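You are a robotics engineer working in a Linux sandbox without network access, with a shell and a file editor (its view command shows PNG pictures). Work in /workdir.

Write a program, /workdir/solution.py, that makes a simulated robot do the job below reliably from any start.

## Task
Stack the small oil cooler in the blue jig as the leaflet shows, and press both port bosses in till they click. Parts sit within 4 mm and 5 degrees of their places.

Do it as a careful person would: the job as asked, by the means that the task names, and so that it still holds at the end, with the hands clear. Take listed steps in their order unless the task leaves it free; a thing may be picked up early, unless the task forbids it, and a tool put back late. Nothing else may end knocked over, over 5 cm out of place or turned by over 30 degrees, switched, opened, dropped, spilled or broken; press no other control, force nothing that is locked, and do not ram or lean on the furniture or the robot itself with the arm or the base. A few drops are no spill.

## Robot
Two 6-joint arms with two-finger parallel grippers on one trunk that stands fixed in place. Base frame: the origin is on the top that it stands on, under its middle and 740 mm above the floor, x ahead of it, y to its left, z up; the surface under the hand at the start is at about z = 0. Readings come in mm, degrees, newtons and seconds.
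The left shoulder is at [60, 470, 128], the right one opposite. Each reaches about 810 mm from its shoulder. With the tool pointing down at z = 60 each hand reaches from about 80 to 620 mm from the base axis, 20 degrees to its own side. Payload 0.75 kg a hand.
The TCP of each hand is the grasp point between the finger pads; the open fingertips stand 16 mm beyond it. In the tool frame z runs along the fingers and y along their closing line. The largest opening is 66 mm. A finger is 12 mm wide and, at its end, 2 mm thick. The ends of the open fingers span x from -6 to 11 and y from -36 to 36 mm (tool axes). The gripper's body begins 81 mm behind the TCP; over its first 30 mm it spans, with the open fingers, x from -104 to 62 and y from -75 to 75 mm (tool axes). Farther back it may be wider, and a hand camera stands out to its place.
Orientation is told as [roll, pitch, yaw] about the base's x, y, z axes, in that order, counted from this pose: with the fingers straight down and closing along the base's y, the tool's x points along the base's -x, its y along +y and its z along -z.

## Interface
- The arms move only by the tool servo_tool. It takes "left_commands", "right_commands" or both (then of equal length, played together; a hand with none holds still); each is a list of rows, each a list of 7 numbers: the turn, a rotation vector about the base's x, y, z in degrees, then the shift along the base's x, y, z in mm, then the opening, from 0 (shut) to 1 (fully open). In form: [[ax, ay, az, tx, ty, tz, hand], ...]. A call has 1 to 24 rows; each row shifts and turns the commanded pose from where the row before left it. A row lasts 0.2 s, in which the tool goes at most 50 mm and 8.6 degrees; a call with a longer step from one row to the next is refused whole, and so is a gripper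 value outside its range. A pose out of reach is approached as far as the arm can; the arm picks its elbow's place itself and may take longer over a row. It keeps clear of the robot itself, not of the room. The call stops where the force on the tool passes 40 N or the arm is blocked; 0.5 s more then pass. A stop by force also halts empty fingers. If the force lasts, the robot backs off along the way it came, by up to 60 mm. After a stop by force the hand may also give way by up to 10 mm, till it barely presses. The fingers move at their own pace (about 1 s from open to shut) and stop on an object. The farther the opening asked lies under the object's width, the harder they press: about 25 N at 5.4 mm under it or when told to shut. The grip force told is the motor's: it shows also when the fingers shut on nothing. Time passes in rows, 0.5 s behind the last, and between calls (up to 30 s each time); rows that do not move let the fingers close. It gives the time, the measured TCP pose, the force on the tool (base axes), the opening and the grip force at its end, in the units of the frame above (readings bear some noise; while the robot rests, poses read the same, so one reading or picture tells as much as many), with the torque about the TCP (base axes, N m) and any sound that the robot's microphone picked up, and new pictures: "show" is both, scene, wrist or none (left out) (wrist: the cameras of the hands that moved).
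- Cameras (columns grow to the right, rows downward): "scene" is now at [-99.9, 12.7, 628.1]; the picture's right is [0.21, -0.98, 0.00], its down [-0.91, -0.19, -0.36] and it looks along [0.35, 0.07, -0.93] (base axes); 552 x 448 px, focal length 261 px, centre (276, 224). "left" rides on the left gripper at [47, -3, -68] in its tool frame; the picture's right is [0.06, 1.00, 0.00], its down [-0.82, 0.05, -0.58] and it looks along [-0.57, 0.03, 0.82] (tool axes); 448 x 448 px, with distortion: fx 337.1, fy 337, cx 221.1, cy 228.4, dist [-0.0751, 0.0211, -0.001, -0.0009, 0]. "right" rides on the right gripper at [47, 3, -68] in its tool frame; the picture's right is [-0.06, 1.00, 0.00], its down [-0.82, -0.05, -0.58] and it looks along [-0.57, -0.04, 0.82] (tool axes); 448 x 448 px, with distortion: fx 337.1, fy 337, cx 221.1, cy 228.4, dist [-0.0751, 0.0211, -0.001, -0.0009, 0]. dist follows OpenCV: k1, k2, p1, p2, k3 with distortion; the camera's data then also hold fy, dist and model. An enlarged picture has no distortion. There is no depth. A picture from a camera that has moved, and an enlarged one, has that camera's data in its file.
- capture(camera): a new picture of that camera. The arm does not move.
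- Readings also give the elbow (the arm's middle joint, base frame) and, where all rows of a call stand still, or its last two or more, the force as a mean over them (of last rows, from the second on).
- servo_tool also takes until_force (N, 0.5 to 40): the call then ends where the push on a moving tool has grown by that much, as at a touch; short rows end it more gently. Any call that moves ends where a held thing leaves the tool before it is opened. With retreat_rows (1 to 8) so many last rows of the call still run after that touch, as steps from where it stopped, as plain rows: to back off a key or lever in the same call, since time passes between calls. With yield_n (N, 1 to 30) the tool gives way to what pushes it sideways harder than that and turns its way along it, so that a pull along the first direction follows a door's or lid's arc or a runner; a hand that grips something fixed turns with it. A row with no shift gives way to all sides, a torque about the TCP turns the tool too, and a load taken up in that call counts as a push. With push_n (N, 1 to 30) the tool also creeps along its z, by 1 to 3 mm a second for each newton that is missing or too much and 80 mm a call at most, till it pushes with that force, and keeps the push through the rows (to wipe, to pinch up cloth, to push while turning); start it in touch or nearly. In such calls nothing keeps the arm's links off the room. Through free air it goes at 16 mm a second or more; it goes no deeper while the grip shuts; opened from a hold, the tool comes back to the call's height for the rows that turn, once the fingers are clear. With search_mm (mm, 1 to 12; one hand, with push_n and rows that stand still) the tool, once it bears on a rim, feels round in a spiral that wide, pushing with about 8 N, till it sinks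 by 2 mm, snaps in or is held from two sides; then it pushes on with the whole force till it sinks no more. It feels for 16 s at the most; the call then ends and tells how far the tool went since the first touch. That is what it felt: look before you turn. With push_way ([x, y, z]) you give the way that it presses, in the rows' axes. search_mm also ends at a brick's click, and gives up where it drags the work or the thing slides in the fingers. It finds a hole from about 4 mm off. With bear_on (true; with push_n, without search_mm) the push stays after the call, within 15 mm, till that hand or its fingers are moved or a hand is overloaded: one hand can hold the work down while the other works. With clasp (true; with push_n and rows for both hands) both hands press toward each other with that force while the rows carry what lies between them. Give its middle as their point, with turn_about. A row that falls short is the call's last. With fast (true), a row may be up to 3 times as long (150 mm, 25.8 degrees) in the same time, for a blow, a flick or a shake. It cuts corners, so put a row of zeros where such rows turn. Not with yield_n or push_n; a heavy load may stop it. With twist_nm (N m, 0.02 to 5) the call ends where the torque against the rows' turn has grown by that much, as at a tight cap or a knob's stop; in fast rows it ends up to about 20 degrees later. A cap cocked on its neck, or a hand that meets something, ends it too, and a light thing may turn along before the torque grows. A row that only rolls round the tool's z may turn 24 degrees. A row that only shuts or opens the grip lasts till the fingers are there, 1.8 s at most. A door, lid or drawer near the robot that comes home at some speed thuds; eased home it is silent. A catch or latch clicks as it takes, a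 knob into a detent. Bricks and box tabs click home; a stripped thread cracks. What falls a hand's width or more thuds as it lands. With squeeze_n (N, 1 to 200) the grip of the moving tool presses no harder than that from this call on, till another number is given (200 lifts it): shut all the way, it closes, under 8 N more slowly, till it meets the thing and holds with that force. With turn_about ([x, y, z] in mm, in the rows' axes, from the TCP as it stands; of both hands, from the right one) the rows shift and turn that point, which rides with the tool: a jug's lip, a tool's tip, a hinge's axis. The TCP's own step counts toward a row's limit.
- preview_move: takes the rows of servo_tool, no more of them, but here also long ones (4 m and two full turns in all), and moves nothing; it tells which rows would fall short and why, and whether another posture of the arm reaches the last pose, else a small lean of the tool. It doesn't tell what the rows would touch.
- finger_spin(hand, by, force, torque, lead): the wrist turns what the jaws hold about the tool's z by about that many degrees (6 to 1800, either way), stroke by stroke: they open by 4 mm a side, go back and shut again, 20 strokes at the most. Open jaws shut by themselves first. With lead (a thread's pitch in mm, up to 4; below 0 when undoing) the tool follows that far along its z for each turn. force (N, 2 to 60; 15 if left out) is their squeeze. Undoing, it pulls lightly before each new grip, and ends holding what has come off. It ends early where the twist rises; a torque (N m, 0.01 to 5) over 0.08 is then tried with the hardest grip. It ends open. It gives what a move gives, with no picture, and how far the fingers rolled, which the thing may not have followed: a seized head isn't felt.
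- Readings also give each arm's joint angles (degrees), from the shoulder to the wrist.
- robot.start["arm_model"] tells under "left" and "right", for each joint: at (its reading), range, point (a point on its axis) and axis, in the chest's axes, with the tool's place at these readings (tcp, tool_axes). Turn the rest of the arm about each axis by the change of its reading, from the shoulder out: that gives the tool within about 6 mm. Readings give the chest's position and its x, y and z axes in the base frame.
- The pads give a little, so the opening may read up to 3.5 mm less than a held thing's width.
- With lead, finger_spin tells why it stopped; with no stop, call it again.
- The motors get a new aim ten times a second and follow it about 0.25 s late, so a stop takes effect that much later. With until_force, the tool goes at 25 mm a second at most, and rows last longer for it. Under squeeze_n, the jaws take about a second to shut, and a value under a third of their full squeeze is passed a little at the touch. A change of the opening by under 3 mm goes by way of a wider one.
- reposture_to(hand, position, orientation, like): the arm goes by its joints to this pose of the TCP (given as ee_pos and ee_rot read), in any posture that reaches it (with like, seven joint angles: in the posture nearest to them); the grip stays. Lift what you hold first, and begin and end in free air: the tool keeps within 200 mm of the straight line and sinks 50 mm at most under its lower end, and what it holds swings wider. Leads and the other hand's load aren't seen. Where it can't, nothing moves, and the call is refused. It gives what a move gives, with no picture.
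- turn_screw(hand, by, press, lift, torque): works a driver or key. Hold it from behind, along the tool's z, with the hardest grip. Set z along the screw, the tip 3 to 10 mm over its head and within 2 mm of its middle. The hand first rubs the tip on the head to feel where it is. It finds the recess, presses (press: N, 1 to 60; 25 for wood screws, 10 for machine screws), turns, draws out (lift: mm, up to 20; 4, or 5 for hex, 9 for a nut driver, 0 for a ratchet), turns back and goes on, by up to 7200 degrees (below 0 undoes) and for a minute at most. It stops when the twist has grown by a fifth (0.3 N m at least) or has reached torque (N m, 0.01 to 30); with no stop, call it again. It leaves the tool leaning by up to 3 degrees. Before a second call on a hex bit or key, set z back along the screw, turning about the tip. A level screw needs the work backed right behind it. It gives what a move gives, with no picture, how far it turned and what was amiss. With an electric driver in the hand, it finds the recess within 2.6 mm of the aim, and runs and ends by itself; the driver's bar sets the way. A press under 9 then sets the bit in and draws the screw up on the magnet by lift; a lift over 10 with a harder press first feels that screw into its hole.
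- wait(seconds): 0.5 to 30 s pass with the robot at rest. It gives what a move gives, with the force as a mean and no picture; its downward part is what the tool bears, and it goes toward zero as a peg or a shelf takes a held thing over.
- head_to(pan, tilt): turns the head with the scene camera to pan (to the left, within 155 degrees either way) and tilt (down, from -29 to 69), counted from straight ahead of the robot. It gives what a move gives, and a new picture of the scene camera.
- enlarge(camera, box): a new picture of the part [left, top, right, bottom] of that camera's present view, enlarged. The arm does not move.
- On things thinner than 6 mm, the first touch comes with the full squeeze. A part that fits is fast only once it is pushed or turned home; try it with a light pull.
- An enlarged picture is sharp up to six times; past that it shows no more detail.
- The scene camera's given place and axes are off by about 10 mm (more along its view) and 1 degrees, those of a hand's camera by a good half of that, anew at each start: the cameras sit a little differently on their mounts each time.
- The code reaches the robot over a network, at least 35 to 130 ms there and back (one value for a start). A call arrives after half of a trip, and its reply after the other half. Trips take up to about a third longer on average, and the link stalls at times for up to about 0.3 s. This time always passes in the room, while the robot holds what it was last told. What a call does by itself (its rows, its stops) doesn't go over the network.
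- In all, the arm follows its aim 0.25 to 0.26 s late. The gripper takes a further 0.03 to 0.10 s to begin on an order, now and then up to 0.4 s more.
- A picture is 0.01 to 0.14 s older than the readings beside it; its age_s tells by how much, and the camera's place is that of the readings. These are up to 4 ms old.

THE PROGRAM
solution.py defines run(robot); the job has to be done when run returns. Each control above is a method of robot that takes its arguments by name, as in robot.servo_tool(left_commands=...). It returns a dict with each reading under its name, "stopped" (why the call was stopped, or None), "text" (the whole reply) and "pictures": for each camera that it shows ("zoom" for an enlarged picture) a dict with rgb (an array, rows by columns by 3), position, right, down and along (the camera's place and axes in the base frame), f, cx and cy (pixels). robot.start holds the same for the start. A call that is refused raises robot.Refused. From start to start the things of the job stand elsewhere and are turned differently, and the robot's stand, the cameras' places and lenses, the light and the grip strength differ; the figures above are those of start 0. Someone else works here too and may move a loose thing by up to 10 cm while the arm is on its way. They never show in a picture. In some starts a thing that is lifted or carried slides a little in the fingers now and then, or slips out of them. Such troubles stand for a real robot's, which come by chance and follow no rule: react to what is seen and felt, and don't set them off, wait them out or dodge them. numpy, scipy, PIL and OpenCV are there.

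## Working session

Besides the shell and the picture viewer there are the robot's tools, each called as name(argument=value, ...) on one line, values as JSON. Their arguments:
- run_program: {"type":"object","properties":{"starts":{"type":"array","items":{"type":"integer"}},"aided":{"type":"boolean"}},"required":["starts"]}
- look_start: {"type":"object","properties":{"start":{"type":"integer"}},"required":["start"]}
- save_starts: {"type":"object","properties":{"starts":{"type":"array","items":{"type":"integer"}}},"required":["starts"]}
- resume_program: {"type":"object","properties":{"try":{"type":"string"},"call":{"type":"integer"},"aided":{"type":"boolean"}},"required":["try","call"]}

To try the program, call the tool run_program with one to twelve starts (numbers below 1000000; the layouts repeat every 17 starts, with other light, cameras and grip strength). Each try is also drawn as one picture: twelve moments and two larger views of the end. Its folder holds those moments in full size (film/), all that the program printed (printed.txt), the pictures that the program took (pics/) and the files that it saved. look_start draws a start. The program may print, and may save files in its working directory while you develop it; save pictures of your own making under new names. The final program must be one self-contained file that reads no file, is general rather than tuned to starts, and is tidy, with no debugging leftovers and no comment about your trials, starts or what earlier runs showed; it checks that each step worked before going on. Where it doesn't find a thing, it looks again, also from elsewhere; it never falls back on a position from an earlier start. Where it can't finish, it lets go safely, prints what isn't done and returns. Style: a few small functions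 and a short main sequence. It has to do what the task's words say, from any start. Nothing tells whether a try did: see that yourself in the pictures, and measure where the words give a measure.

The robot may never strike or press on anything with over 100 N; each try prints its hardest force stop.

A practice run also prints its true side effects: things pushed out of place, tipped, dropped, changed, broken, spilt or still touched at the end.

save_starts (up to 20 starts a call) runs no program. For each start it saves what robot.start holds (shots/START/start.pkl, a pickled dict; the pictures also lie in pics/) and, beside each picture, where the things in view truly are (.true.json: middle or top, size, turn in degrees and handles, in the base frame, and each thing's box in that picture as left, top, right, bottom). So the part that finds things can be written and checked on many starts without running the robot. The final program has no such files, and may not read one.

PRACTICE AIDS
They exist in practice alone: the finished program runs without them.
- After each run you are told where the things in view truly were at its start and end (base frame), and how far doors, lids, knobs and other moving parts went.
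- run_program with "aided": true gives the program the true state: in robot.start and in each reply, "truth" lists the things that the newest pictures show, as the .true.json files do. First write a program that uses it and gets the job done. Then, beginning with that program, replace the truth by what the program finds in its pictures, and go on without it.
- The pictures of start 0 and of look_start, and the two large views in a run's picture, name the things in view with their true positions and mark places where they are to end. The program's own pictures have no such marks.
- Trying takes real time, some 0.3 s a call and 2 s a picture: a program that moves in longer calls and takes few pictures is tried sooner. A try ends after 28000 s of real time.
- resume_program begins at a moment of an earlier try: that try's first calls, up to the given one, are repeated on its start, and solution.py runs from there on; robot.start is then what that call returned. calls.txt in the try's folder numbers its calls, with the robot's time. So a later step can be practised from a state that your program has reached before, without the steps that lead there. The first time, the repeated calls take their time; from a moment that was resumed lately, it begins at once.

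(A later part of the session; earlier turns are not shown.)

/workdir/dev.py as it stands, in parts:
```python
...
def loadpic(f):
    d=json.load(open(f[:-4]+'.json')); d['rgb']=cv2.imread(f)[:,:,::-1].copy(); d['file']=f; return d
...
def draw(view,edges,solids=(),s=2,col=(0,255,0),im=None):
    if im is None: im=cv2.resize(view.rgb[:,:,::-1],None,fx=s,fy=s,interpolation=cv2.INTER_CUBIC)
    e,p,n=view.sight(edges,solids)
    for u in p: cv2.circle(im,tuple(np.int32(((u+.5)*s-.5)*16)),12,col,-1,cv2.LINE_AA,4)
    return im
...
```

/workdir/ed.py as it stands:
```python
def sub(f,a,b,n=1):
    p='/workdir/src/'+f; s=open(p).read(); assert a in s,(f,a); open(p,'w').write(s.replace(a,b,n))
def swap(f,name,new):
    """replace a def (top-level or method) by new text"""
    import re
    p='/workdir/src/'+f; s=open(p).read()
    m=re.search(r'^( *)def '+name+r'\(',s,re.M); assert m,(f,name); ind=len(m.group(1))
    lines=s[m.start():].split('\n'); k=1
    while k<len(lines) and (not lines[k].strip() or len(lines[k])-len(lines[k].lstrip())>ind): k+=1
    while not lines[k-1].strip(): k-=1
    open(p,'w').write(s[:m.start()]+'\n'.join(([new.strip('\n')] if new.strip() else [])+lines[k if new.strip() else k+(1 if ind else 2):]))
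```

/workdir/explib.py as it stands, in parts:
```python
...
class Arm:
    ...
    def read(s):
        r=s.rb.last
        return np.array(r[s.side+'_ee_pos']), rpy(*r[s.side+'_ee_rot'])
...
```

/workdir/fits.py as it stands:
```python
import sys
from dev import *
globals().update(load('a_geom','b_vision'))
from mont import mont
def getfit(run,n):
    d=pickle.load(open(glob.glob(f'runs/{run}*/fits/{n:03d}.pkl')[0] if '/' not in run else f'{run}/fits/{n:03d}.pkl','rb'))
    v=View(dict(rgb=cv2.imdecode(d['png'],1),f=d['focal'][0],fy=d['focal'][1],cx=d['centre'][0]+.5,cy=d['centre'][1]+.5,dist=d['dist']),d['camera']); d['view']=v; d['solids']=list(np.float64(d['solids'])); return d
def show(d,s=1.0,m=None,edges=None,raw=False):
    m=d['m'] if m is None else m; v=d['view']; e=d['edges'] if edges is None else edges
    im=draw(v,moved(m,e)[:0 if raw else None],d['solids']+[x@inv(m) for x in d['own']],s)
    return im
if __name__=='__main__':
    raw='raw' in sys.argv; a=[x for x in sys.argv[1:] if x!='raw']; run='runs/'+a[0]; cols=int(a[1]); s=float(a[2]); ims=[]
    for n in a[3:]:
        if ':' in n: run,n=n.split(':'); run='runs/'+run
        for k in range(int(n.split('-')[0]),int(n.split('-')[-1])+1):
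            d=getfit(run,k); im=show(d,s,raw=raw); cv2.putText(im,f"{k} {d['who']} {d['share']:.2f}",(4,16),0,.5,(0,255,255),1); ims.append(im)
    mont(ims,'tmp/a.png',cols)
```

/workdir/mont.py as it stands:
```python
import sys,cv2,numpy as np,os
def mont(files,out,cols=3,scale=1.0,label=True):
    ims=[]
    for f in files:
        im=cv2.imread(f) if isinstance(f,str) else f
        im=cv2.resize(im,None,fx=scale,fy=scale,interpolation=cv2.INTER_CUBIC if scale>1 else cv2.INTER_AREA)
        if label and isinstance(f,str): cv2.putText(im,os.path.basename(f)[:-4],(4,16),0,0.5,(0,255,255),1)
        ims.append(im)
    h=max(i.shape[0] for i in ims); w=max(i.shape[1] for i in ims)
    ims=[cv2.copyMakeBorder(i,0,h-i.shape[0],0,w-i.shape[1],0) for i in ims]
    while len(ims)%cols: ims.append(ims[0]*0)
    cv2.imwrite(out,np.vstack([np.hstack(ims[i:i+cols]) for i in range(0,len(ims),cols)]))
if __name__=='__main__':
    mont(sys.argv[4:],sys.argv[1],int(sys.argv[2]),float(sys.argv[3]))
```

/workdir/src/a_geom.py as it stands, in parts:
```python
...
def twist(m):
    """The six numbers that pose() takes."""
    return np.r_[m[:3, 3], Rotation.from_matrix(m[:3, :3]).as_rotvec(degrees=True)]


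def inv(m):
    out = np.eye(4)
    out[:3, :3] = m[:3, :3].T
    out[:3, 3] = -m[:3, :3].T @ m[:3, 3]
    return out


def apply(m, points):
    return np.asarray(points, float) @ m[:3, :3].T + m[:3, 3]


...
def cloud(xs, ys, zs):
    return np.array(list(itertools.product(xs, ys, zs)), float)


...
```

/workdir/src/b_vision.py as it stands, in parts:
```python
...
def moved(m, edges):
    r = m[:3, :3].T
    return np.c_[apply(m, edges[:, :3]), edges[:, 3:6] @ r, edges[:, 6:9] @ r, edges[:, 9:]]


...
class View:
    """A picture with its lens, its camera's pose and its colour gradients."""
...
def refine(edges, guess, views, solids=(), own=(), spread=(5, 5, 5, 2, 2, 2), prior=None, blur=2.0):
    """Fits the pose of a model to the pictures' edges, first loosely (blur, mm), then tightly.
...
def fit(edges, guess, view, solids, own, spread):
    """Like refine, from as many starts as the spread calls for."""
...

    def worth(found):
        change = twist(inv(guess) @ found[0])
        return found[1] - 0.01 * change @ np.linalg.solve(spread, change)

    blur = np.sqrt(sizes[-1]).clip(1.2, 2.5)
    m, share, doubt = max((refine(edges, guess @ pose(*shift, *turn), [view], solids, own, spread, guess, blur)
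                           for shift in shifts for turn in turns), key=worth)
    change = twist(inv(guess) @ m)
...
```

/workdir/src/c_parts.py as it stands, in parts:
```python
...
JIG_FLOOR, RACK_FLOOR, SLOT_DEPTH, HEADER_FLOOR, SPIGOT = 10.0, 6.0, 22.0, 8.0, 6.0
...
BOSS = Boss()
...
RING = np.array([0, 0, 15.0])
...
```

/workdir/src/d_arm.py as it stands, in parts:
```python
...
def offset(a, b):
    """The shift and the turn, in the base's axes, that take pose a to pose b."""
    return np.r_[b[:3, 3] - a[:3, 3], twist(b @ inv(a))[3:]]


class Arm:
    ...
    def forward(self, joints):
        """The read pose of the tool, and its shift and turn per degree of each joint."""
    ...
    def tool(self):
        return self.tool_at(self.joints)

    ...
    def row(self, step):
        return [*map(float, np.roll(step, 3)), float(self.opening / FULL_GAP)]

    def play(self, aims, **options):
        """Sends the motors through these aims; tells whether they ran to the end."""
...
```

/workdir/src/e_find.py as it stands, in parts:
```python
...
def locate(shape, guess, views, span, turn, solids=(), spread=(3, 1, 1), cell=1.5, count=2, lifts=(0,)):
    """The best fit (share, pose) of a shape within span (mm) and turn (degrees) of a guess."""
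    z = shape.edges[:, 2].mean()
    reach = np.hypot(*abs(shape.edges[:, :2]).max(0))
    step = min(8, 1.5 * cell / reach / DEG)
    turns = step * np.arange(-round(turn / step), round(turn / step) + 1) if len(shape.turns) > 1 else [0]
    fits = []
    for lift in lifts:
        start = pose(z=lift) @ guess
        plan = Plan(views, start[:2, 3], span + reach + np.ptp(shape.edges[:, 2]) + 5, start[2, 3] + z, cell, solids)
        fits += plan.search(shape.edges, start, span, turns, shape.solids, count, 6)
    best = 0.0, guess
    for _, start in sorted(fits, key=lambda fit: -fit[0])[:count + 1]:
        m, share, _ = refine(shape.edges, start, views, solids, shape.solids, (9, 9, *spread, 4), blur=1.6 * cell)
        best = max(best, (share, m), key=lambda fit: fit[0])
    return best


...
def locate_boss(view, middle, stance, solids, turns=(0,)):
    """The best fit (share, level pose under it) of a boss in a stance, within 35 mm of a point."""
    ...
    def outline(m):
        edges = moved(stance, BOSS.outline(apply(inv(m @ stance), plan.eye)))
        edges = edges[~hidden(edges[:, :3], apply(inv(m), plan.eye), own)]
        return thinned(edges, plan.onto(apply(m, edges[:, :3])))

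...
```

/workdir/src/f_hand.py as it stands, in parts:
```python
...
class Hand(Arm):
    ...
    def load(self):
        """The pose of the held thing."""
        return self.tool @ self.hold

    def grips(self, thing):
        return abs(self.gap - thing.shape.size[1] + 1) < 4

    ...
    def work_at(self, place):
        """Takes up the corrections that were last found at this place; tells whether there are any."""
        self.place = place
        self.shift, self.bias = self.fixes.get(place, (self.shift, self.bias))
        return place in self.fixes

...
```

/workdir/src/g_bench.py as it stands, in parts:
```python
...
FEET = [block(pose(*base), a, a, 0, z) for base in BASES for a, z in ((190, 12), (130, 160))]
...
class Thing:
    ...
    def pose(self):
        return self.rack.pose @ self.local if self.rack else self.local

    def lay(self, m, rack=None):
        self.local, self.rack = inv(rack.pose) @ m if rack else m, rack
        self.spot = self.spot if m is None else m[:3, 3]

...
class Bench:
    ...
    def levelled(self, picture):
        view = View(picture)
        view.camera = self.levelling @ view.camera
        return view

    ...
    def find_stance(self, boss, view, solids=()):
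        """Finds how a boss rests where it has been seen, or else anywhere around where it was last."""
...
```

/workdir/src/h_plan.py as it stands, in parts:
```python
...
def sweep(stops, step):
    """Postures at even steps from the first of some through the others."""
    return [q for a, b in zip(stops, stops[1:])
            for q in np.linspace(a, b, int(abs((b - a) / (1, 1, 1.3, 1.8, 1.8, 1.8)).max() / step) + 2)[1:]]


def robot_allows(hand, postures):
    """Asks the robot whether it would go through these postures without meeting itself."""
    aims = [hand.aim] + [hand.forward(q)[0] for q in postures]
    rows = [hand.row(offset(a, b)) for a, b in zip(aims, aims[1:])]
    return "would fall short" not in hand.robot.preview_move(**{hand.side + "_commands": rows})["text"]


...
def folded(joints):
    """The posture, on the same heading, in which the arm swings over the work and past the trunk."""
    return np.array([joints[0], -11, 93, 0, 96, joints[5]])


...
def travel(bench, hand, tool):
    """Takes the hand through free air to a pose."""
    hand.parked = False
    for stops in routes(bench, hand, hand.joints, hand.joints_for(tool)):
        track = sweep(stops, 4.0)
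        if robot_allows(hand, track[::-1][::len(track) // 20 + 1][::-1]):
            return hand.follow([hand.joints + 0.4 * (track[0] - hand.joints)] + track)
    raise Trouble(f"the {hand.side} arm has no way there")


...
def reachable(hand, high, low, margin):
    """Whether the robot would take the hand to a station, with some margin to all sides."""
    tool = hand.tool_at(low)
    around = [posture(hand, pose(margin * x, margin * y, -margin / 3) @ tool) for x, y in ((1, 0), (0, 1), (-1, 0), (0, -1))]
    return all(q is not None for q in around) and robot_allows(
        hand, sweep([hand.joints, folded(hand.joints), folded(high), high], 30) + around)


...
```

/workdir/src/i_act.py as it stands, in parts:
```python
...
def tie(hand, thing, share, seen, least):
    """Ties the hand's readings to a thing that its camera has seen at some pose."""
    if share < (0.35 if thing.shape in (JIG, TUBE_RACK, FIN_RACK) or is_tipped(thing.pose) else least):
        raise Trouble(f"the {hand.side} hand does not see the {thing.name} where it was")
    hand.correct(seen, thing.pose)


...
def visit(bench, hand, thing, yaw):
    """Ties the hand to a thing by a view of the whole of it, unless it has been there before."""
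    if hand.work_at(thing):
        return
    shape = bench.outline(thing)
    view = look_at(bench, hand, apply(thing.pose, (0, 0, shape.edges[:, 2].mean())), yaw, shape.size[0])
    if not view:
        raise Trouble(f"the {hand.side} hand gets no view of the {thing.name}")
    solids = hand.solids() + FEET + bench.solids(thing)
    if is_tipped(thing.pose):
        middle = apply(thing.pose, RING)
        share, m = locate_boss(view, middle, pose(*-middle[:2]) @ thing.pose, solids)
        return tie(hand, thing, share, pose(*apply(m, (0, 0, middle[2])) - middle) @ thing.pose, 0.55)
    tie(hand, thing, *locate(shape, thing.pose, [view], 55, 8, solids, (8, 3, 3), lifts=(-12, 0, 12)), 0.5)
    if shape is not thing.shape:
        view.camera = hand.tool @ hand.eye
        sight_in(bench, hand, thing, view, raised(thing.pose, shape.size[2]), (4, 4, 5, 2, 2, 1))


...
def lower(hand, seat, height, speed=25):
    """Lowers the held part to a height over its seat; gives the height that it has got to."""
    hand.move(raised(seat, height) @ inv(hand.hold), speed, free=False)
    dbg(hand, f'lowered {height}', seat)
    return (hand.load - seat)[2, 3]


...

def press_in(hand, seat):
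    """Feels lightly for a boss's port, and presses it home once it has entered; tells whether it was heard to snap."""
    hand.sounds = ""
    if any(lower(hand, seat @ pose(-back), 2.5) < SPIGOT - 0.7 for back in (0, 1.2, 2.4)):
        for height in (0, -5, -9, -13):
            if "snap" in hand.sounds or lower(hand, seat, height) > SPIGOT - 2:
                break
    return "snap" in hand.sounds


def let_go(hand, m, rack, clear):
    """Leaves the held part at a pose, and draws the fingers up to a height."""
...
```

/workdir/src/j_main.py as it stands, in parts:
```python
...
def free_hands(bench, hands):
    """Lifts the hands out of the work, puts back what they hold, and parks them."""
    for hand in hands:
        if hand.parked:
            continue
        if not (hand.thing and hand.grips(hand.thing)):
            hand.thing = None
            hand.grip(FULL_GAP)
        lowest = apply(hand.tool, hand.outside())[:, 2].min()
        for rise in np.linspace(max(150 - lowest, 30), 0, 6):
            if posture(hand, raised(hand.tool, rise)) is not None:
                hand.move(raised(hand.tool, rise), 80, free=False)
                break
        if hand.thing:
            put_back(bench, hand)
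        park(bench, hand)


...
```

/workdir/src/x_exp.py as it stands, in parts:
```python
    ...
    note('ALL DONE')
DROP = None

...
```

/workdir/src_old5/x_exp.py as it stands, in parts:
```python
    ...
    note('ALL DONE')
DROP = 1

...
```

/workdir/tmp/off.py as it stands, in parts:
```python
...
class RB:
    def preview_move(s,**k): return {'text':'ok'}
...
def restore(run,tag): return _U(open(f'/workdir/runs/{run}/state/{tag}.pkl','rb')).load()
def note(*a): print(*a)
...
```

```bash
cd /workdir; awk '/== boss 1 left/{f=1} f' runs/031_start3/log.txt | head -16 | cut -c1-420; sed -n '146,153p' runs/031_start3/calls.txt | cut -c1-200; cat explib.py | head -50
```

```text
142 == boss 1 left -10.0 [ 0.  0. 17.] 0 260 67.99999999999997
148   fit054 visit 0.93 [-34.5 -57.4   6.3   0.   -0.2  -0. ] 
150 !! left hand out of reach, approached as far as the arm can: row 8 (row 8: the arm would meet the robot's body; short by 9.0 mm and 0.0 degrees)
150 !! trouble the left arm did not get there: out of reach
152 !! left hand out of reach, approached as far as the arm can: row 1 (row 1: the arm would meet the robot's body; short by 3.0 mm and 1.0 degrees)
152 !! trouble the left arm did not get there: out of reach
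154 !! left hand out of reach, approached as far as the arm can: row 1 (row 1: the arm would meet the robot's body; short by 3.0 mm and 1.0 degrees)
154 !! trouble the left arm did not get there: out of reach
156 !! left hand out of reach, approached as far as the arm can: row 1 (row 1: the arm would meet the robot's body; short by 3.0 mm and 1.0 degrees)
156 !! trouble the left arm did not get there: out of reach
158 !! left hand out of reach, approached as far as the arm can: row 1 (row 1: the arm would meet the robot's body; short by 3.0 mm and 1.0 degrees)
158 !! trouble the left arm did not get there: out of reach
160 !! left hand out of reach, approached as far as the arm can: row 1 (row 1: the arm would meet the robot's body; short by 3.0 mm and 1.0 degrees)
163 cpu 42
146 208.2 s preview_move
147 211.7 s servo_tool
148 211.8 s capture
149 212.2 s preview_move
150 214.4 s servo_tool
151 215.1 s servo_tool
152 215.9 s servo_tool
153 216.7 s servo_tool
import numpy as np, json, pickle, time
from scipy.spatial.transform import Rotation as Rot
R0=np.diag([-1.,1,-1])
def rpy(r,p,y): return Rot.from_euler('xyz',[r,p,y],degrees=True).as_matrix()@R0
class Log:
    def __init__(s,robot):
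        s.robot=robot; s.log=[('start',{},s.strip(robot.start))]; s.last=robot.start; s.Refused=robot.Refused; s.start=robot.start
    def strip(s,r):
        r=dict(r)
        if 'pictures' in r: r['pictures']={c:{k:v for k,v in p.items() if k!='rgb'} for c,p in r['pictures'].items()}
        return r
    def __getattr__(s,name):
        def f(**kw):
            t=time.time()
            r=getattr(s.robot,name)(**kw)
            q=s.strip(r); q['real']=time.time()-t
            s.log.append((name,kw,q))
            if 'left_ee_pos' in r: s.last=r
            for l in r.get('text','').split('\n'):
                if 'note' in s.__dict__ and any(w in l for w in ('leant','heard','stopped in','out of reach, app')): s.note('!!',l[:200])
            return r
        return f
    def save(s): pickle.dump(s.log,open('log.pkl','wb'))
class Arm:
    def __init__(s,rb,side):
        s.rb=rb; s.side=side; s.p,s.R=s.read(); s.g=1
    def read(s):
        r=s.rb.last
        return np.array(r[s.side+'_ee_pos']), rpy(*r[s.side+'_ee_rot'])
    def go(s,p=None,R=None,g=None,step=30,hold=1,**kw):
        p=s.p if p is None else np.array(p,float); R=s.R if R is None else R; g=s.g if g is None else g
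        d=p-s.p; w=Rot.from_matrix(R@s.R.T).as_rotvec(degrees=True)
        n=int(max(1,np.ceil(np.linalg.norm(d)/step),np.ceil(np.linalg.norm(w)/8)))
        rows=[[*map(float,w/n),*map(float,d/n),g]]*n+[[0,0,0,0,0,0,g]]*hold
        for i in range(0,len(rows),24):
            r=s.rb.servo_tool(**{s.side+'_commands':rows[i:i+24]},**kw)
            if r['stopped']: print('STOP',r['stopped']); break
        s.p,s.R,s.g=p,R,g
        return r
    def show(s,tag=''):
        p,R=s.read(); r=s.rb.last
        print(tag,s.side,'cmd',s.p.round(1),'err',(p-s.p).round(1),Rot.from_matrix(R@s.R.T).as_rotvec(degrees=True).round(1),'F',r[s.side+'_wrist_force'],'q',r[s.side+'_joint angles'],'gap',r[s.side+'_finger_gap'])
```

```bash
cd /workdir; cat > tmp/vs.py <<'E'
import glob,re,numpy as np
rows=[]
for d in sorted(glob.glob('runs/02[4-9]_*')+glob.glob('runs/03*')):
    cur='jig'
    try: L=open(d+'/log.txt').read().split('\n')
    except: continue
    for l in L:
        w=l.split()
        if len(w)>2 and w[1]=='==': cur=' '.join(w[2:4])
        if len(w)>3 and w[2]=='visit':
            v=[float(x) for x in re.findall(r'-?\d+\.?\d*',l.split('visit')[1])]
            rows.append((cur.split()[0],d[5:],*v))
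for k in sorted(set(r[0] for r in rows)):
    a=np.array([r[2:] for r in rows if r[0]==k]); g=a[a[:,0]>0.62]; n=np.hypot(g[:,1],g[:,2])
    if len(g): print(k,len(a),len(g),'xy',np.percentile(n,[50,90,97,100]).round(1),'z',np.percentile(abs(g[:,3]),[50,90,100]).round(1),'yaw',abs(g[:,6]).max())
for r in rows:
    if r[0]!='jig' and (np.hypot(r[3],r[4])>22 or r[2]<0.65): print(r)
E
python3 tmp/vs.py; python3 fits.py 031_start3 2 1 54 031_start7:1 2>/dev/null || python3 fits.py 031_start3 1 1 54
```

```text
DROP 5 5 xy [ 4.3 14.2 14.6 14.7] z [10.2 14.2 14.3] yaw 0.0
aside 10 10 xy [ 5.8 10.3 15.8 18.1] z [ 8.  10.8 13.1] yaw 3.0
boss 67 62 xy [ 6.2 14.8 32.  67. ] z [10.2 13.8 16.7] yaw 0.0
fin 33 24 xy [ 6.7 21.  25.7 29.7] z [1.3 3.5 5.1] yaw 5.5
header 32 32 xy [ 2.9  7.6  8.8 11. ] z [1.8 4.1 6.2] yaw 0.4
jig 40 40 xy [21.4 33.2 34.5 54.8] z [1.3 3.6 4.6] yaw 5.4
lower 29 29 xy [ 4.2 23.5 27.3 28.5] z [0.9 2.7 3.2] yaw 3.0
side 3 3 xy [ 3.2 17.6 20.1 21.2] z [1.  1.8 2. ] yaw 2.3
tube 20 20 xy [ 4.6  9.3 10.3 10.6] z [1.3 2.5 2.6] yaw 3.9
upper 31 31 xy [ 3.7  9.3  9.9 10.1] z [1.2 2.4 3.5] yaw 0.5
('lower', '026_start2', 0.8, 26.8, 9.7, 2.6, 3.9, -1.6, -0.1)
('fin', '026_start2', 0.51, 22.0, 23.8, -1.5, 1.3, 1.0, -1.7)
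('fin', '026_start4', 0.49, 15.3, 10.0, -4.1, 0.7, 0.5, -0.3)
('fin', '026_start7', 0.51, 13.7, 3.2, 2.3, -0.3, 0.3, 2.8)
('fin', '026_start8', 0.7, -10.6, -27.7, 5.1, -2.6, 1.2, 5.5)
('lower', '027_start1', 0.87, 27.1, 0.4, 0.3, 0.9, -2.5, -0.4)
('boss', '027_start1', 0.93, 7.0, 32.7, 13.0, 0.5, -0.5, 0.0)
('boss', '027_start1', 0.91, 16.8, 25.5, 10.6, 0.4, -0.5, 0.0)
('boss', '027_start1', 0.9, 16.9, 25.5, 11.2, 0.5, -0.4, 0.0)
('boss', '027_start1', 0.91, 18.3, 25.9, 7.5, 0.6, -1.2, -0.0)
('lower', '027_start12', 0.85, 22.8, 10.0, 3.2, -0.8, -2.3, 0.7)
('fin', '027_start12', 0.29, 11.2, 40.8, 3.6, 1.9, 0.2, -3.2)
('fin', '027_start12', 0.26, 11.4, 41.4, 0.5, 1.6, 0.1, -3.6)
('fin', '027_start12', 0.27, 11.1, 40.6, 2.9, 1.5, 0.3, -3.3)
('fin', '027_start12', 0.27, 11.3, 41.5, 1.8, 1.6, 0.3, -3.7)
('fin', '027_start12', 0.27, 11.3, 41.4, 1.7, 1.6, 0.4, -3.7)
('lower', '027_start13', 0.82, 21.0, -9.7, 3.2, 2.8, -1.7, -2.0)
('fin', '027_start13', 0.46, 31.5, -16.4, -0.2, -1.5, -0.8, 1.2)
('tube', '027_start14', 0.63, 3.0, 3.5, 0.2, 0.7, 0.1, 0.3)
('fin', '027_start9', 0.77, -2.3, -23.8, 3.5, -1.3, 0.3, 2.8)
('boss', '029_start1', 0.26, -9.9, 13.5, -10.6, -0.4, -0.6, 0.0)
('boss', '029_start1', 0.29, -12.0, 10.4, -12.7, 0.5, 0.1, 0.0)
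('boss', '029_start1', 0.29, -16.8, 8.0, 13.5, 0.6, -0.8, 0.0)
('boss', '029_start1', 0.27, -16.3, 7.2, 13.7, 0.5, -0.1, 0.0)
('boss', '029_start1', 0.28, -11.2, 10.9, -15.6, 0.6, 0.3, 0.0)
('boss', '031_start3', 0.93, -34.5, -57.4, 6.3, 0.0, -0.2, -0.0)
```

View /workdir/tmp/a.png

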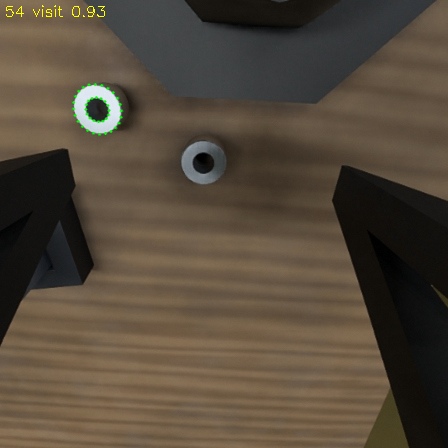

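```bash
cd /workdir; cat > tmp/e.py <<'E'
from ed import *
swap('i_act.py','press_in','''
def press_in(hand, seat):
    """Feels lightly for a boss's port, and presses it home once it has entered; tells whether it was heard to snap."""
    hand.sounds, entered = "", SPIGOT - 0.7
    if any(lower(hand, seat @ pose(-back), 2.5) < entered for back in (0, 1.2, 2.4)):
        seat = seat @ pose(apply(inv(seat), hand.load[:3, 3])[0].clip(-1.2, 0))
        for height in (0, -5, -9, -13):
            if "snap" in hand.sounds or lower(hand, seat, height) > entered:
                break
    return "snap" in hand.sounds
''')
sub('e_find.py','''    best = 0.0, guess
    for _, start in sorted(fits, key=lambda fit: -fit[0])[:count + 1]:
        m, share, _ = refine(shape.edges, start, views, solids, shape.solids, (9, 9, *spread, 4), blur=1.6 * cell)
        best = max(best, (share, m), key=lambda fit: fit[0])
    return best
''','''
    def worth(found):
        return found[0] - 0.006 * max(0, np.linalg.norm((found[1] - guess)[:2, 3]) - 25)

    return max((refine(shape.edges, start, views, solids, shape.solids, (9, 9, *spread, 4), blur=1.6 * cell)[1::-1]
                for _, start in sorted(fits, key=worth, reverse=True)[:count + 1]), key=worth)
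''')
sub('i_act.py','''    tie(hand, thing, *locate(shape, thing.pose, [view], 55, 8, solids, (8, 3, 3), lifts=(-12, 0, 12)), 0.5)
''','''    span = 40 if thing in bench.loose else 55
    tie(hand, thing, *locate(shape, thing.pose, [view], span, 8, solids, (8, 3, 3), lifts=(-12, 0, 12)), 0.5)
''')
swap('h_plan.py','robot_allows','''
def robot_allows(hand, aims):
    """Asks the robot whether it would go through these read poses without meeting itself."""
    rows = [hand.row(offset(a, b)) for a, b in zip([hand.aim] + aims, aims)]
    return "would fall short" not in hand.robot.preview_move(**{hand.side + "_commands": rows})["text"]


def back_off(hand):
    """Steps up and away from the edge of what the robot allows."""
    for shift in sorted(cloud((0, -15, 15), (0, -15, 15), [20]), key=np.linalg.norm):
        aim = pose(*shift) @ hand.aim
        if robot_allows(hand, [aim] + [pose(*around) @ aim for around in cloud((-8, 8), (-8, 8), (-8, 8))]):
            hand.play([aim])
            return
''')
sub('h_plan.py','''        if robot_allows(hand, track[::-1][::len(track) // 20 + 1][::-1]):''','''        if robot_allows(hand, [hand.forward(q)[0] for q in track[::-1][::len(track) // 20 + 1][::-1]]):''')
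sub('h_plan.py','''    return all(q is not None for q in around) and robot_allows(
        hand, sweep([hand.joints, folded(hand.joints), folded(high), high], 30) + around)
''','''    track = sweep([hand.joints, folded(hand.joints), folded(high), high], 30) + around
    return all(q is not None for q in around) and robot_allows(hand, [hand.forward(q)[0] for q in track])
''')
sub('j_main.py','''        if not (hand.thing and hand.grips(hand.thing)):
''','''        if "out of reach" in hand.reply["text"]:
            back_off(hand)
        if not (hand.thing and hand.grips(hand.thing)):
''')
sub('x_exp.py','DROP = None','DROP = 1')
E
PYTHONPATH=. python3 tmp/e.py; python3 build.py x_exp x_dbg; grep -n "robot_allows" tmp/*.py | head; awk '/== DROP/{f=1} f' runs/030_start7/log.txt | cut -c1-170 | sed 's/fix \[.*//' | head -50
```

```text
tmp/e.py:29:swap('h_plan.py','robot_allows','''
tmp/e.py:30:def robot_allows(hand, aims):
tmp/e.py:40:        if robot_allows(hand, [aim] + [pose(*around) @ aim for around in cloud((-8, 8), (-8, 8), (-8, 8))]):
tmp/e.py:44:sub('h_plan.py','''        if robot_allows(hand, track[::-1][::len(track) // 20 + 1][::-1]):''','''        if robot_allows(hand, [hand.forward(q)[0] for q in track[::-1][::len(track) // 20 + 1][::-1]]):''')
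tmp/e.py:45:sub('h_plan.py','''    return all(q is not None for q in around) and robot_allows(
tmp/e.py:48:    return all(q is not None for q in around) and robot_allows(hand, [hand.forward(q)[0] for q in track])
237 == DROP boss 2
241   fit067 visit 0.9 [ 0.1 -1.  10.2 -0.2  0.1  0. ] 
245   fit068 fit_group 0.83 [-0.9  0.2 -6.6 -0.   0.  -0.2] [0.4 0.2 1.6 1.  0.9 1.9]
248 gripped t 329.6 gap 25.5 F [-0.5, 0.8, 0.1] 
249 lifted t 332.1 gap 25.5 F [0.4, 0.2, -2.4] 
250   fit069 see_held 0.81 [ 0.3  0.5 -1.5 -0.1 -0.2  0. ] [0.4 0.2 1.  1.  2.  1. ]
259 scan [160.  54.  30.] [0.94, 0.77, 0.76]
259 scan [26.4 26.4 24. ] [0.4, 0.4, 0.4]
260 stances [12. 18. 26.]
265 scan [26.4 26.4 24. ] [0.37, 0.34, 0.24]
265 stances [59. 45. 69.]
265 recovered [array([  8.5, 254.7,  75.5]), array([73.1, 35.8,  3.4])]
286 == aside left boss 2 90.0 [ 0.  0. 17.] 0 [ 73.1  35.8  13.2 -19.   88.2 -12.3] [-35.  125.   13.2   0.   90.    0. ]
290 !! trouble the left hand does not see the boss 2 where it was
298 scan [160.  54.  30.] [0.94, 0.77, 0.77]
298 scan [26.4 26.4 24. ] [0.41, 0.4, 0.38]
299 stances [10. 17. 24.]
304 scan [26.4 26.4 24. ] [0.37, 0.34, 0.33]
304 stances [54. 42. 68.]
304 recovered [array([  8.5, 254.7,  75.5]), array([73.2, 35.6,  5.2])]
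320 == aside left boss 2 90.0 [ 0.  0. 17.] 0 [ 73.2  35.6  13.2 -20.8  87.7 -10.5] [-35.  125.   13.2   0.   90.    0. ]
324 !! trouble the left hand does not see the boss 2 where it was
332 scan [160.  54.  30.] [0.94, 0.77, 0.76]
332 scan [26.4 26.4 24. ] [0.4, 0.4, 0.38]
333 stances [11. 18. 26.]
338 scan [26.4 26.4 24. ] [0.36, 0.34, 0.33]
338 stances [58. 43. 66.]
338 recovered [array([  8.5, 254.8,  75.5]), array([73.3, 35.4,  5.2])]
354 == aside left boss 2 90.0 [ 0.  0. 17.] 0 [ 73.3  35.4  13.2 -20.8  87.7 -10.5] [-35.  125.   13.2   0.   90.    0. ]
358 !! trouble the left hand does not see the boss 2 where it was
366 scan [160.  54.  30.] [0.94, 0.77, 0.76]
366 scan [26.4 26.4 24. ] [0.41, 0.4, 0.39]
367 stances [10. 17. 26.]
372 scan [26.4 26.4 24. ] [0.38, 0.34, 0.31]
372 stances [54. 43. 65.]
372 recovered [array([  8.5, 254.7,  75.5]), array([73.3, 35.5,  5.3])]
388 == aside left boss 2 90.0 [ 0.  0. 17.] 0 [ 73.3  35.5  13.2 -20.8  87.7 -10.4] [-35.  125.   13.2   0.   90.    0. ]
392 !! trouble the left hand does not see the boss 2 where it was
400 scan [160.  54.  30.] [0.94, 0.77, 0.76]
400 scan [26.4 26.4 24. ] [0.4, 0.4, 0.38]
401 stances [10. 17. 25.]
406 scan [26.4 26.4 24. ] [0.35, 0.32, 0.29]
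406 stances [55. 43. 68.]
406 recovered [array([  8.5, 254.7,  75.5]), array([73.3, 35.2,  4.2])]
422 == aside left boss 2 90.0 [ 0.  0. 17.] 0 [ 73.3  35.2  13.2 -19.8  88.  -11.5] [-35.  125.   13.2   0.   90.    0. ]
426 !! trouble the left hand does not see the boss 2 where it was
434 cpu 190
```

```bash
cd /workdir; ls runs/030_start7/pics | awk -F_ '$1>=250 && $1<=292' | grep png | tr '\n' ' '; sed -n '258,267p;286,292p' runs/030_start7/calls.txt | tr '\n' ';'
```

```text
252_left.png 253_zoom.png 257_left.png 258_zoom.png 260_zoom.png 261_left.png 266_zoom.png 275_left.png 279_zoom.png 284_zoom.png 292_scene.png 258 347.8 s enlarge;259 347.9 s enlarge;260 350.7 s enlarge;261 352.7 s preview_move;262 353.0 s preview_move;263 358.4 s servo_tool;264 359.5 s servo_tool;265 359.6 s capture;266 364.9 s preview_move;267 364.9 s preview_move;286 384.9 s preview_move;287 385.0 s preview_move;288 385.2 s preview_move;289 388.2 s servo_tool;290 388.3 s capture;291 389.1 s servo_tool;292 391.1 s servo_tool;
```

```bash
cd /workdir; ls runs/030_start7/pics | grep png | tail -34 | tr '\n' ' '; python3 - <<'E'
import pickle
L=pickle.load(open('/workdir/runs/030_start7/log.pkl','rb'))
print([(i,n) for i,(n,k,r) in enumerate(L) if 'pictures' in r and r['pictures'] and 250<i<295])
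for i in range(len(L)-1,0,-1):
    t=[(x['name'] if 'name' in x else list(x)[:3],x.get('middle')) for x in L[i][2].get('truth',[]) if 'boss' in str(x)]
    if t: print(i,t); break
E
```

```text
284_zoom.png 292_scene.png 293_zoom.png 294_zoom.png 295_zoom.png 300_left.png 327_left.png 333_scene.png 334_zoom.png 335_zoom.png 336_zoom.png 341_left.png 362_left.png 369_scene.png 370_zoom.png 371_zoom.png 372_zoom.png 377_left.png 398_left.png 405_scene.png 406_zoom.png 407_zoom.png 408_zoom.png 413_left.png 434_left.png 440_scene.png 441_zoom.png 442_zoom.png 443_zoom.png 448_left.png 469_left.png 475_scene.png 476_zoom.png 477_zoom.png [(257, 'head_to'), (258, 'enlarge'), (259, 'enlarge'), (260, 'enlarge'), (265, 'capture'), (290, 'capture')]
```

```bash
cd /workdir; P=runs/030_start7/pics; python3 mont.py tmp/a.png 3 1 $P/295_zoom.png $P/300_left.png $P/327_left.png
```

```text
(no output)
```

View /workdir/tmp/a.png

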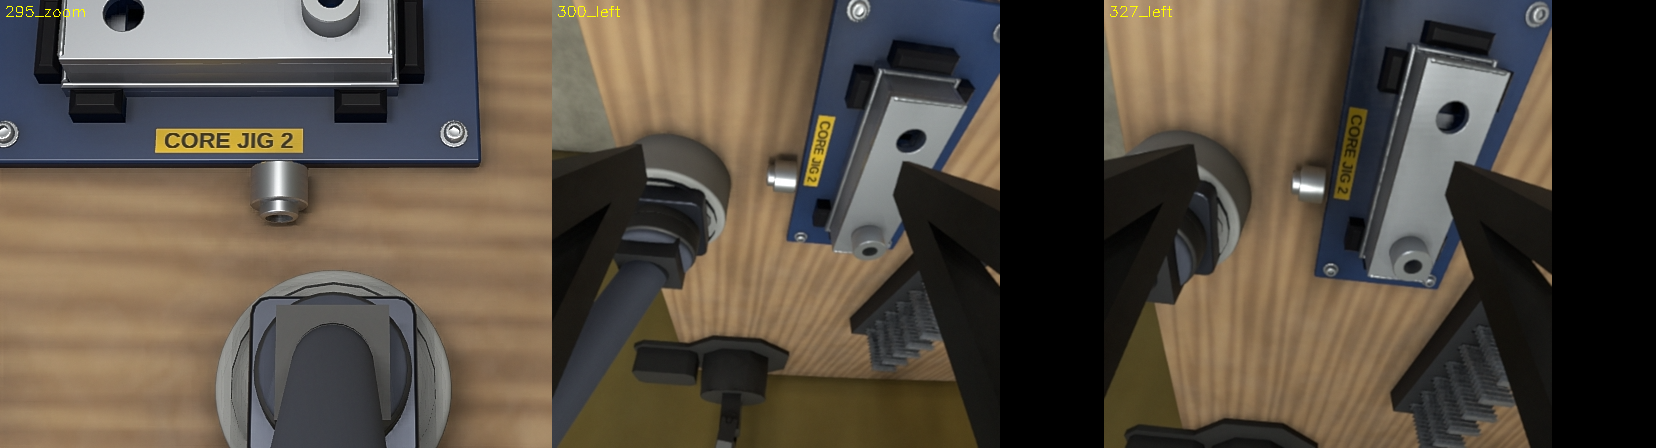

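```bash
cd /workdir; cat tmp/off.py; cat tmp/ly.py | head -40; cat dev.py | head -40
```

```text
import sys; sys.path.insert(0,'/workdir')
import pickle,glob,numpy as np
np.set_printoptions(precision=1,suppress=True,linewidth=200)
src=''.join(open(p).read() for p in sorted(glob.glob('/workdir/src/[a-w]_*.py')))
exec(compile(src,'sol','exec'),globals())
class RB:
    def preview_move(s,**k): return {'text':'ok'}
_rb=RB()
class _U(pickle.Unpickler):
    def persistent_load(s,k): return _rb if k=='robot' else globals()[k]
def restore(run,tag): return _U(open(f'/workdir/runs/{run}/state/{tag}.pkl','rb')).load()
def note(*a): print(*a)
def dbg(*a): pass
exec(open('/workdir/tmp/off.py').read())
from dev import loadpic,draw
from mont import mont
import time
ims=[]
def note(*a): print(*a[1:],end=" | ")
for run,ck,files,spot in (('028_start1',19,['929_zoom','935_left','939_left'],(87,340)),('028_start13',18,['743_zoom','749_left','753_left'],(-56,128)),('029_start1',1,['318_zoom',sorted(glob.glob('runs/029_start1/pics/*left.png'))[-1][-12:-4]],(87,340)),('029_start16',1,['663_zoom','667_left','671_left','675_left'],(362,281))):
    for f in files:
        b,hands=restore(run,ck)
        p=loadpic(f'runs/{run}/pics/{f}.png')
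        if 'zoom' in f: v=b.levelled(p)
        else: v=View(p)
        t=time.time(); boss=b.bosses[1]; boss.lay(pose(*spot)); boss.lay(None)
        b.find_stance(boss,v); m=boss.pose
        if m is None: print(run,f,'none'); continue
        print(run,f,apply(m,RING),m[:3,2].round(2)*100,round(time.time()-t,1))
        im=draw(v,moved(m,BOSS.outline(apply(inv(m),v.camera[:3,3]))),[s@inv(m) for s in BOSS.solids],6)
        c=np.int32(v.project(apply(m,(0,0,12)))*6).clip(200,None); ims.append(im[c[1]-200:c[1]+200,c[0]-200:c[0]+200])
mont([i for i in ims if i.size],'tmp/a.png',6,0.6)
import json,glob,os,pickle,numpy as np,cv2
np.set_printoptions(precision=2,suppress=True,linewidth=200)
def loadpic(f):
    d=json.load(open(f[:-4]+'.json')); d['rgb']=cv2.imread(f)[:,:,::-1].copy(); d['file']=f; return d
def pics(run): return sorted(glob.glob(run+'/pics/*.png'))
def load(*names):
    g={}
    for n in names: exec(compile(open(f'/workdir/src/{n}.py').read(),f'/workdir/src/{n}.py','exec'),g)
    return {k:v for k,v in g.items() if not k.startswith('__')}
def draw(view,edges,solids=(),s=2,col=(0,255,0),im=None):
    if im is None: im=cv2.resize(view.rgb[:,:,::-1],None,fx=s,fy=s,interpolation=cv2.INTER_CUBIC)
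    e,p,n=view.sight(edges,solids)
    for u in p: cv2.circle(im,tuple(np.int32(((u+.5)*s-.5)*16)),12,col,-1,cv2.LINE_AA,4)
    return im
def rectify(view,m,z,hx,hy,s=6):
    X,Y=np.meshgrid(-hx+np.arange(2*hx*s)/s,hy-np.arange(2*hy*s)/s)
    P=np.stack([X,Y,X*0+z],-1)@m[:3,:3].T+m[:3,3]
    u=view.project(P).astype('f4'); im=cv2.remap(view.rgb[:,:,::-1],u,None,cv2.INTER_CUBIC)
    for k in range(-hx//10*10,hx,10):
        cv2.line(im,((k+hx)*s,0),((k+hx)*s,8),(0,255,0)); cv2.putText(im,str(k),((k+hx)*s-8,20),0,.35,(0,255,0))
    for k in range(-hy//10*10,hy,10):
        cv2.line(im,(0,(hy-k)*s),(8,(hy-k)*s),(0,255,0)); cv2.putText(im,str(k),(10,(hy-k)*s+4),0,.35,(0,255,0))
    return im
def pnp(view,P,U):
    K=np.array([[view.focal[0],0,view.centre[0]],[0,view.focal[1],view.centre[1]],[0,0,1]])
    ok,r,t=cv2.solvePnP(np.float64(P),np.float64(U),K,view.dist,flags=cv2.SOLVEPNP_SQPNP)
    m=np.eye(4); m[:3,:3]=cv2.Rodrigues(r)[0]; m[:3,3]=t.ravel(); return view.camera@m
```

```bash
cd /workdir; cat > tmp/t7.py <<'E'
exec(open('/workdir/tmp/off.py').read())
from dev import loadpic,draw
from mont import mont
run='030_start7'; b,hands=restore(run,1); L=pickle.load(open(f'runs/{run}/log.pkl','rb'))
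boss=[t for t in b.bosses if not t.rack][0]; print(boss.spot); s0=boss.spot.copy()
v=b.levelled(loadpic(f'runs/{run}/pics/295_zoom.png'))
for R in (ROBOT,FEET):
    ROBOT=R; boss.lay(pose(*s0)); boss.lay(None); b.find_stance(boss,v); print(boss.pose is not None and (apply(boss.pose,RING),boss.pose[:3,2].round(2)*100))
ims=[]
for h,k,f in ((hands[0],265,'300_left'),(hands[0],290,'327_left')):
    h.work_at(b.jig); h.note(L[k][2]); v=View(loadpic(f'runs/{run}/pics/{f}.png'),h.tool@h.eye)
    middle=apply(boss.pose,RING); st=pose(*-middle[:2])@boss.pose
    for solids in (h.solids()+FEET+b.solids(boss),h.solids()+FEET):
        share,m=locate_boss(v,middle,st,solids); print(k,share,twist(m)-np.r_[middle[:2],0,0,0,0])
    n=m@st; im=draw(v,moved(n,BOSS.outline(apply(inv(n),v.camera[:3,3]))),[s@inv(n) for s in BOSS.solids],2); ims.append(draw(v,b.jig.outline(v),[],2,(0,0,255),im))
mont(ims,'tmp/a.png',2,.8)
E
python3 tmp/t7.py
```

```text
[81.77 30.24  0.  ]
stances [12. 18. 26.]
False
stances [51. 54. 73.]
(array([89.98, 32.06, 13.2 ]), array([100.,  -3.,   0.]))Traceback (most recent call last):
  File "/workdir/tmp/t7.py", line 11, in <module>
    h.work_at(b.jig); h.note(L[k][2]); v=View(loadpic(f'runs/{run}/pics/{f}.png'),h.tool@h.eye)
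                      ~~~~~~^^^^^^^^^
  File "sol", line 573, in note
KeyError: 'left_ee_pos'
```

View /workdir/tmp/a.png

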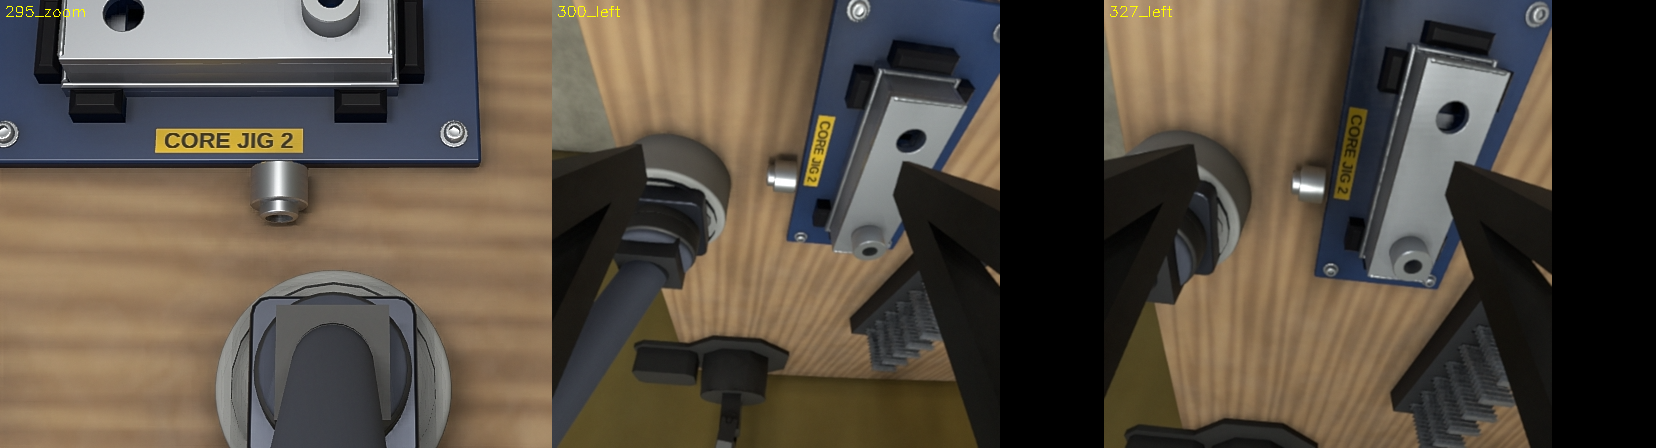

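```bash
cd /workdir; sed -i 's/h.note(L\[k\]\[2\])/h.note(L[k-1][2])/' tmp/t7.py; python3 tmp/t7.py
```

```text
[81.77 30.24  0.  ]
stances [12. 18. 26.]
False
stances [51. 54. 73.]
(array([89.98, 32.06, 13.2 ]), array([100.,  -3.,   0.]))
265 0.691280050721703 [-2.41  7.62  3.24 -0.04  0.27  5.76]
265 0.691280050721703 [-2.41  7.62  3.24 -0.04  0.27  5.76]
290 0.2998375920568561 [18.94  0.04 -6.81  0.04 -0.02  1.78]
290 0.3470059320323697 [19.   -0.05 -6.87  0.04 -0.1   1.36]
```

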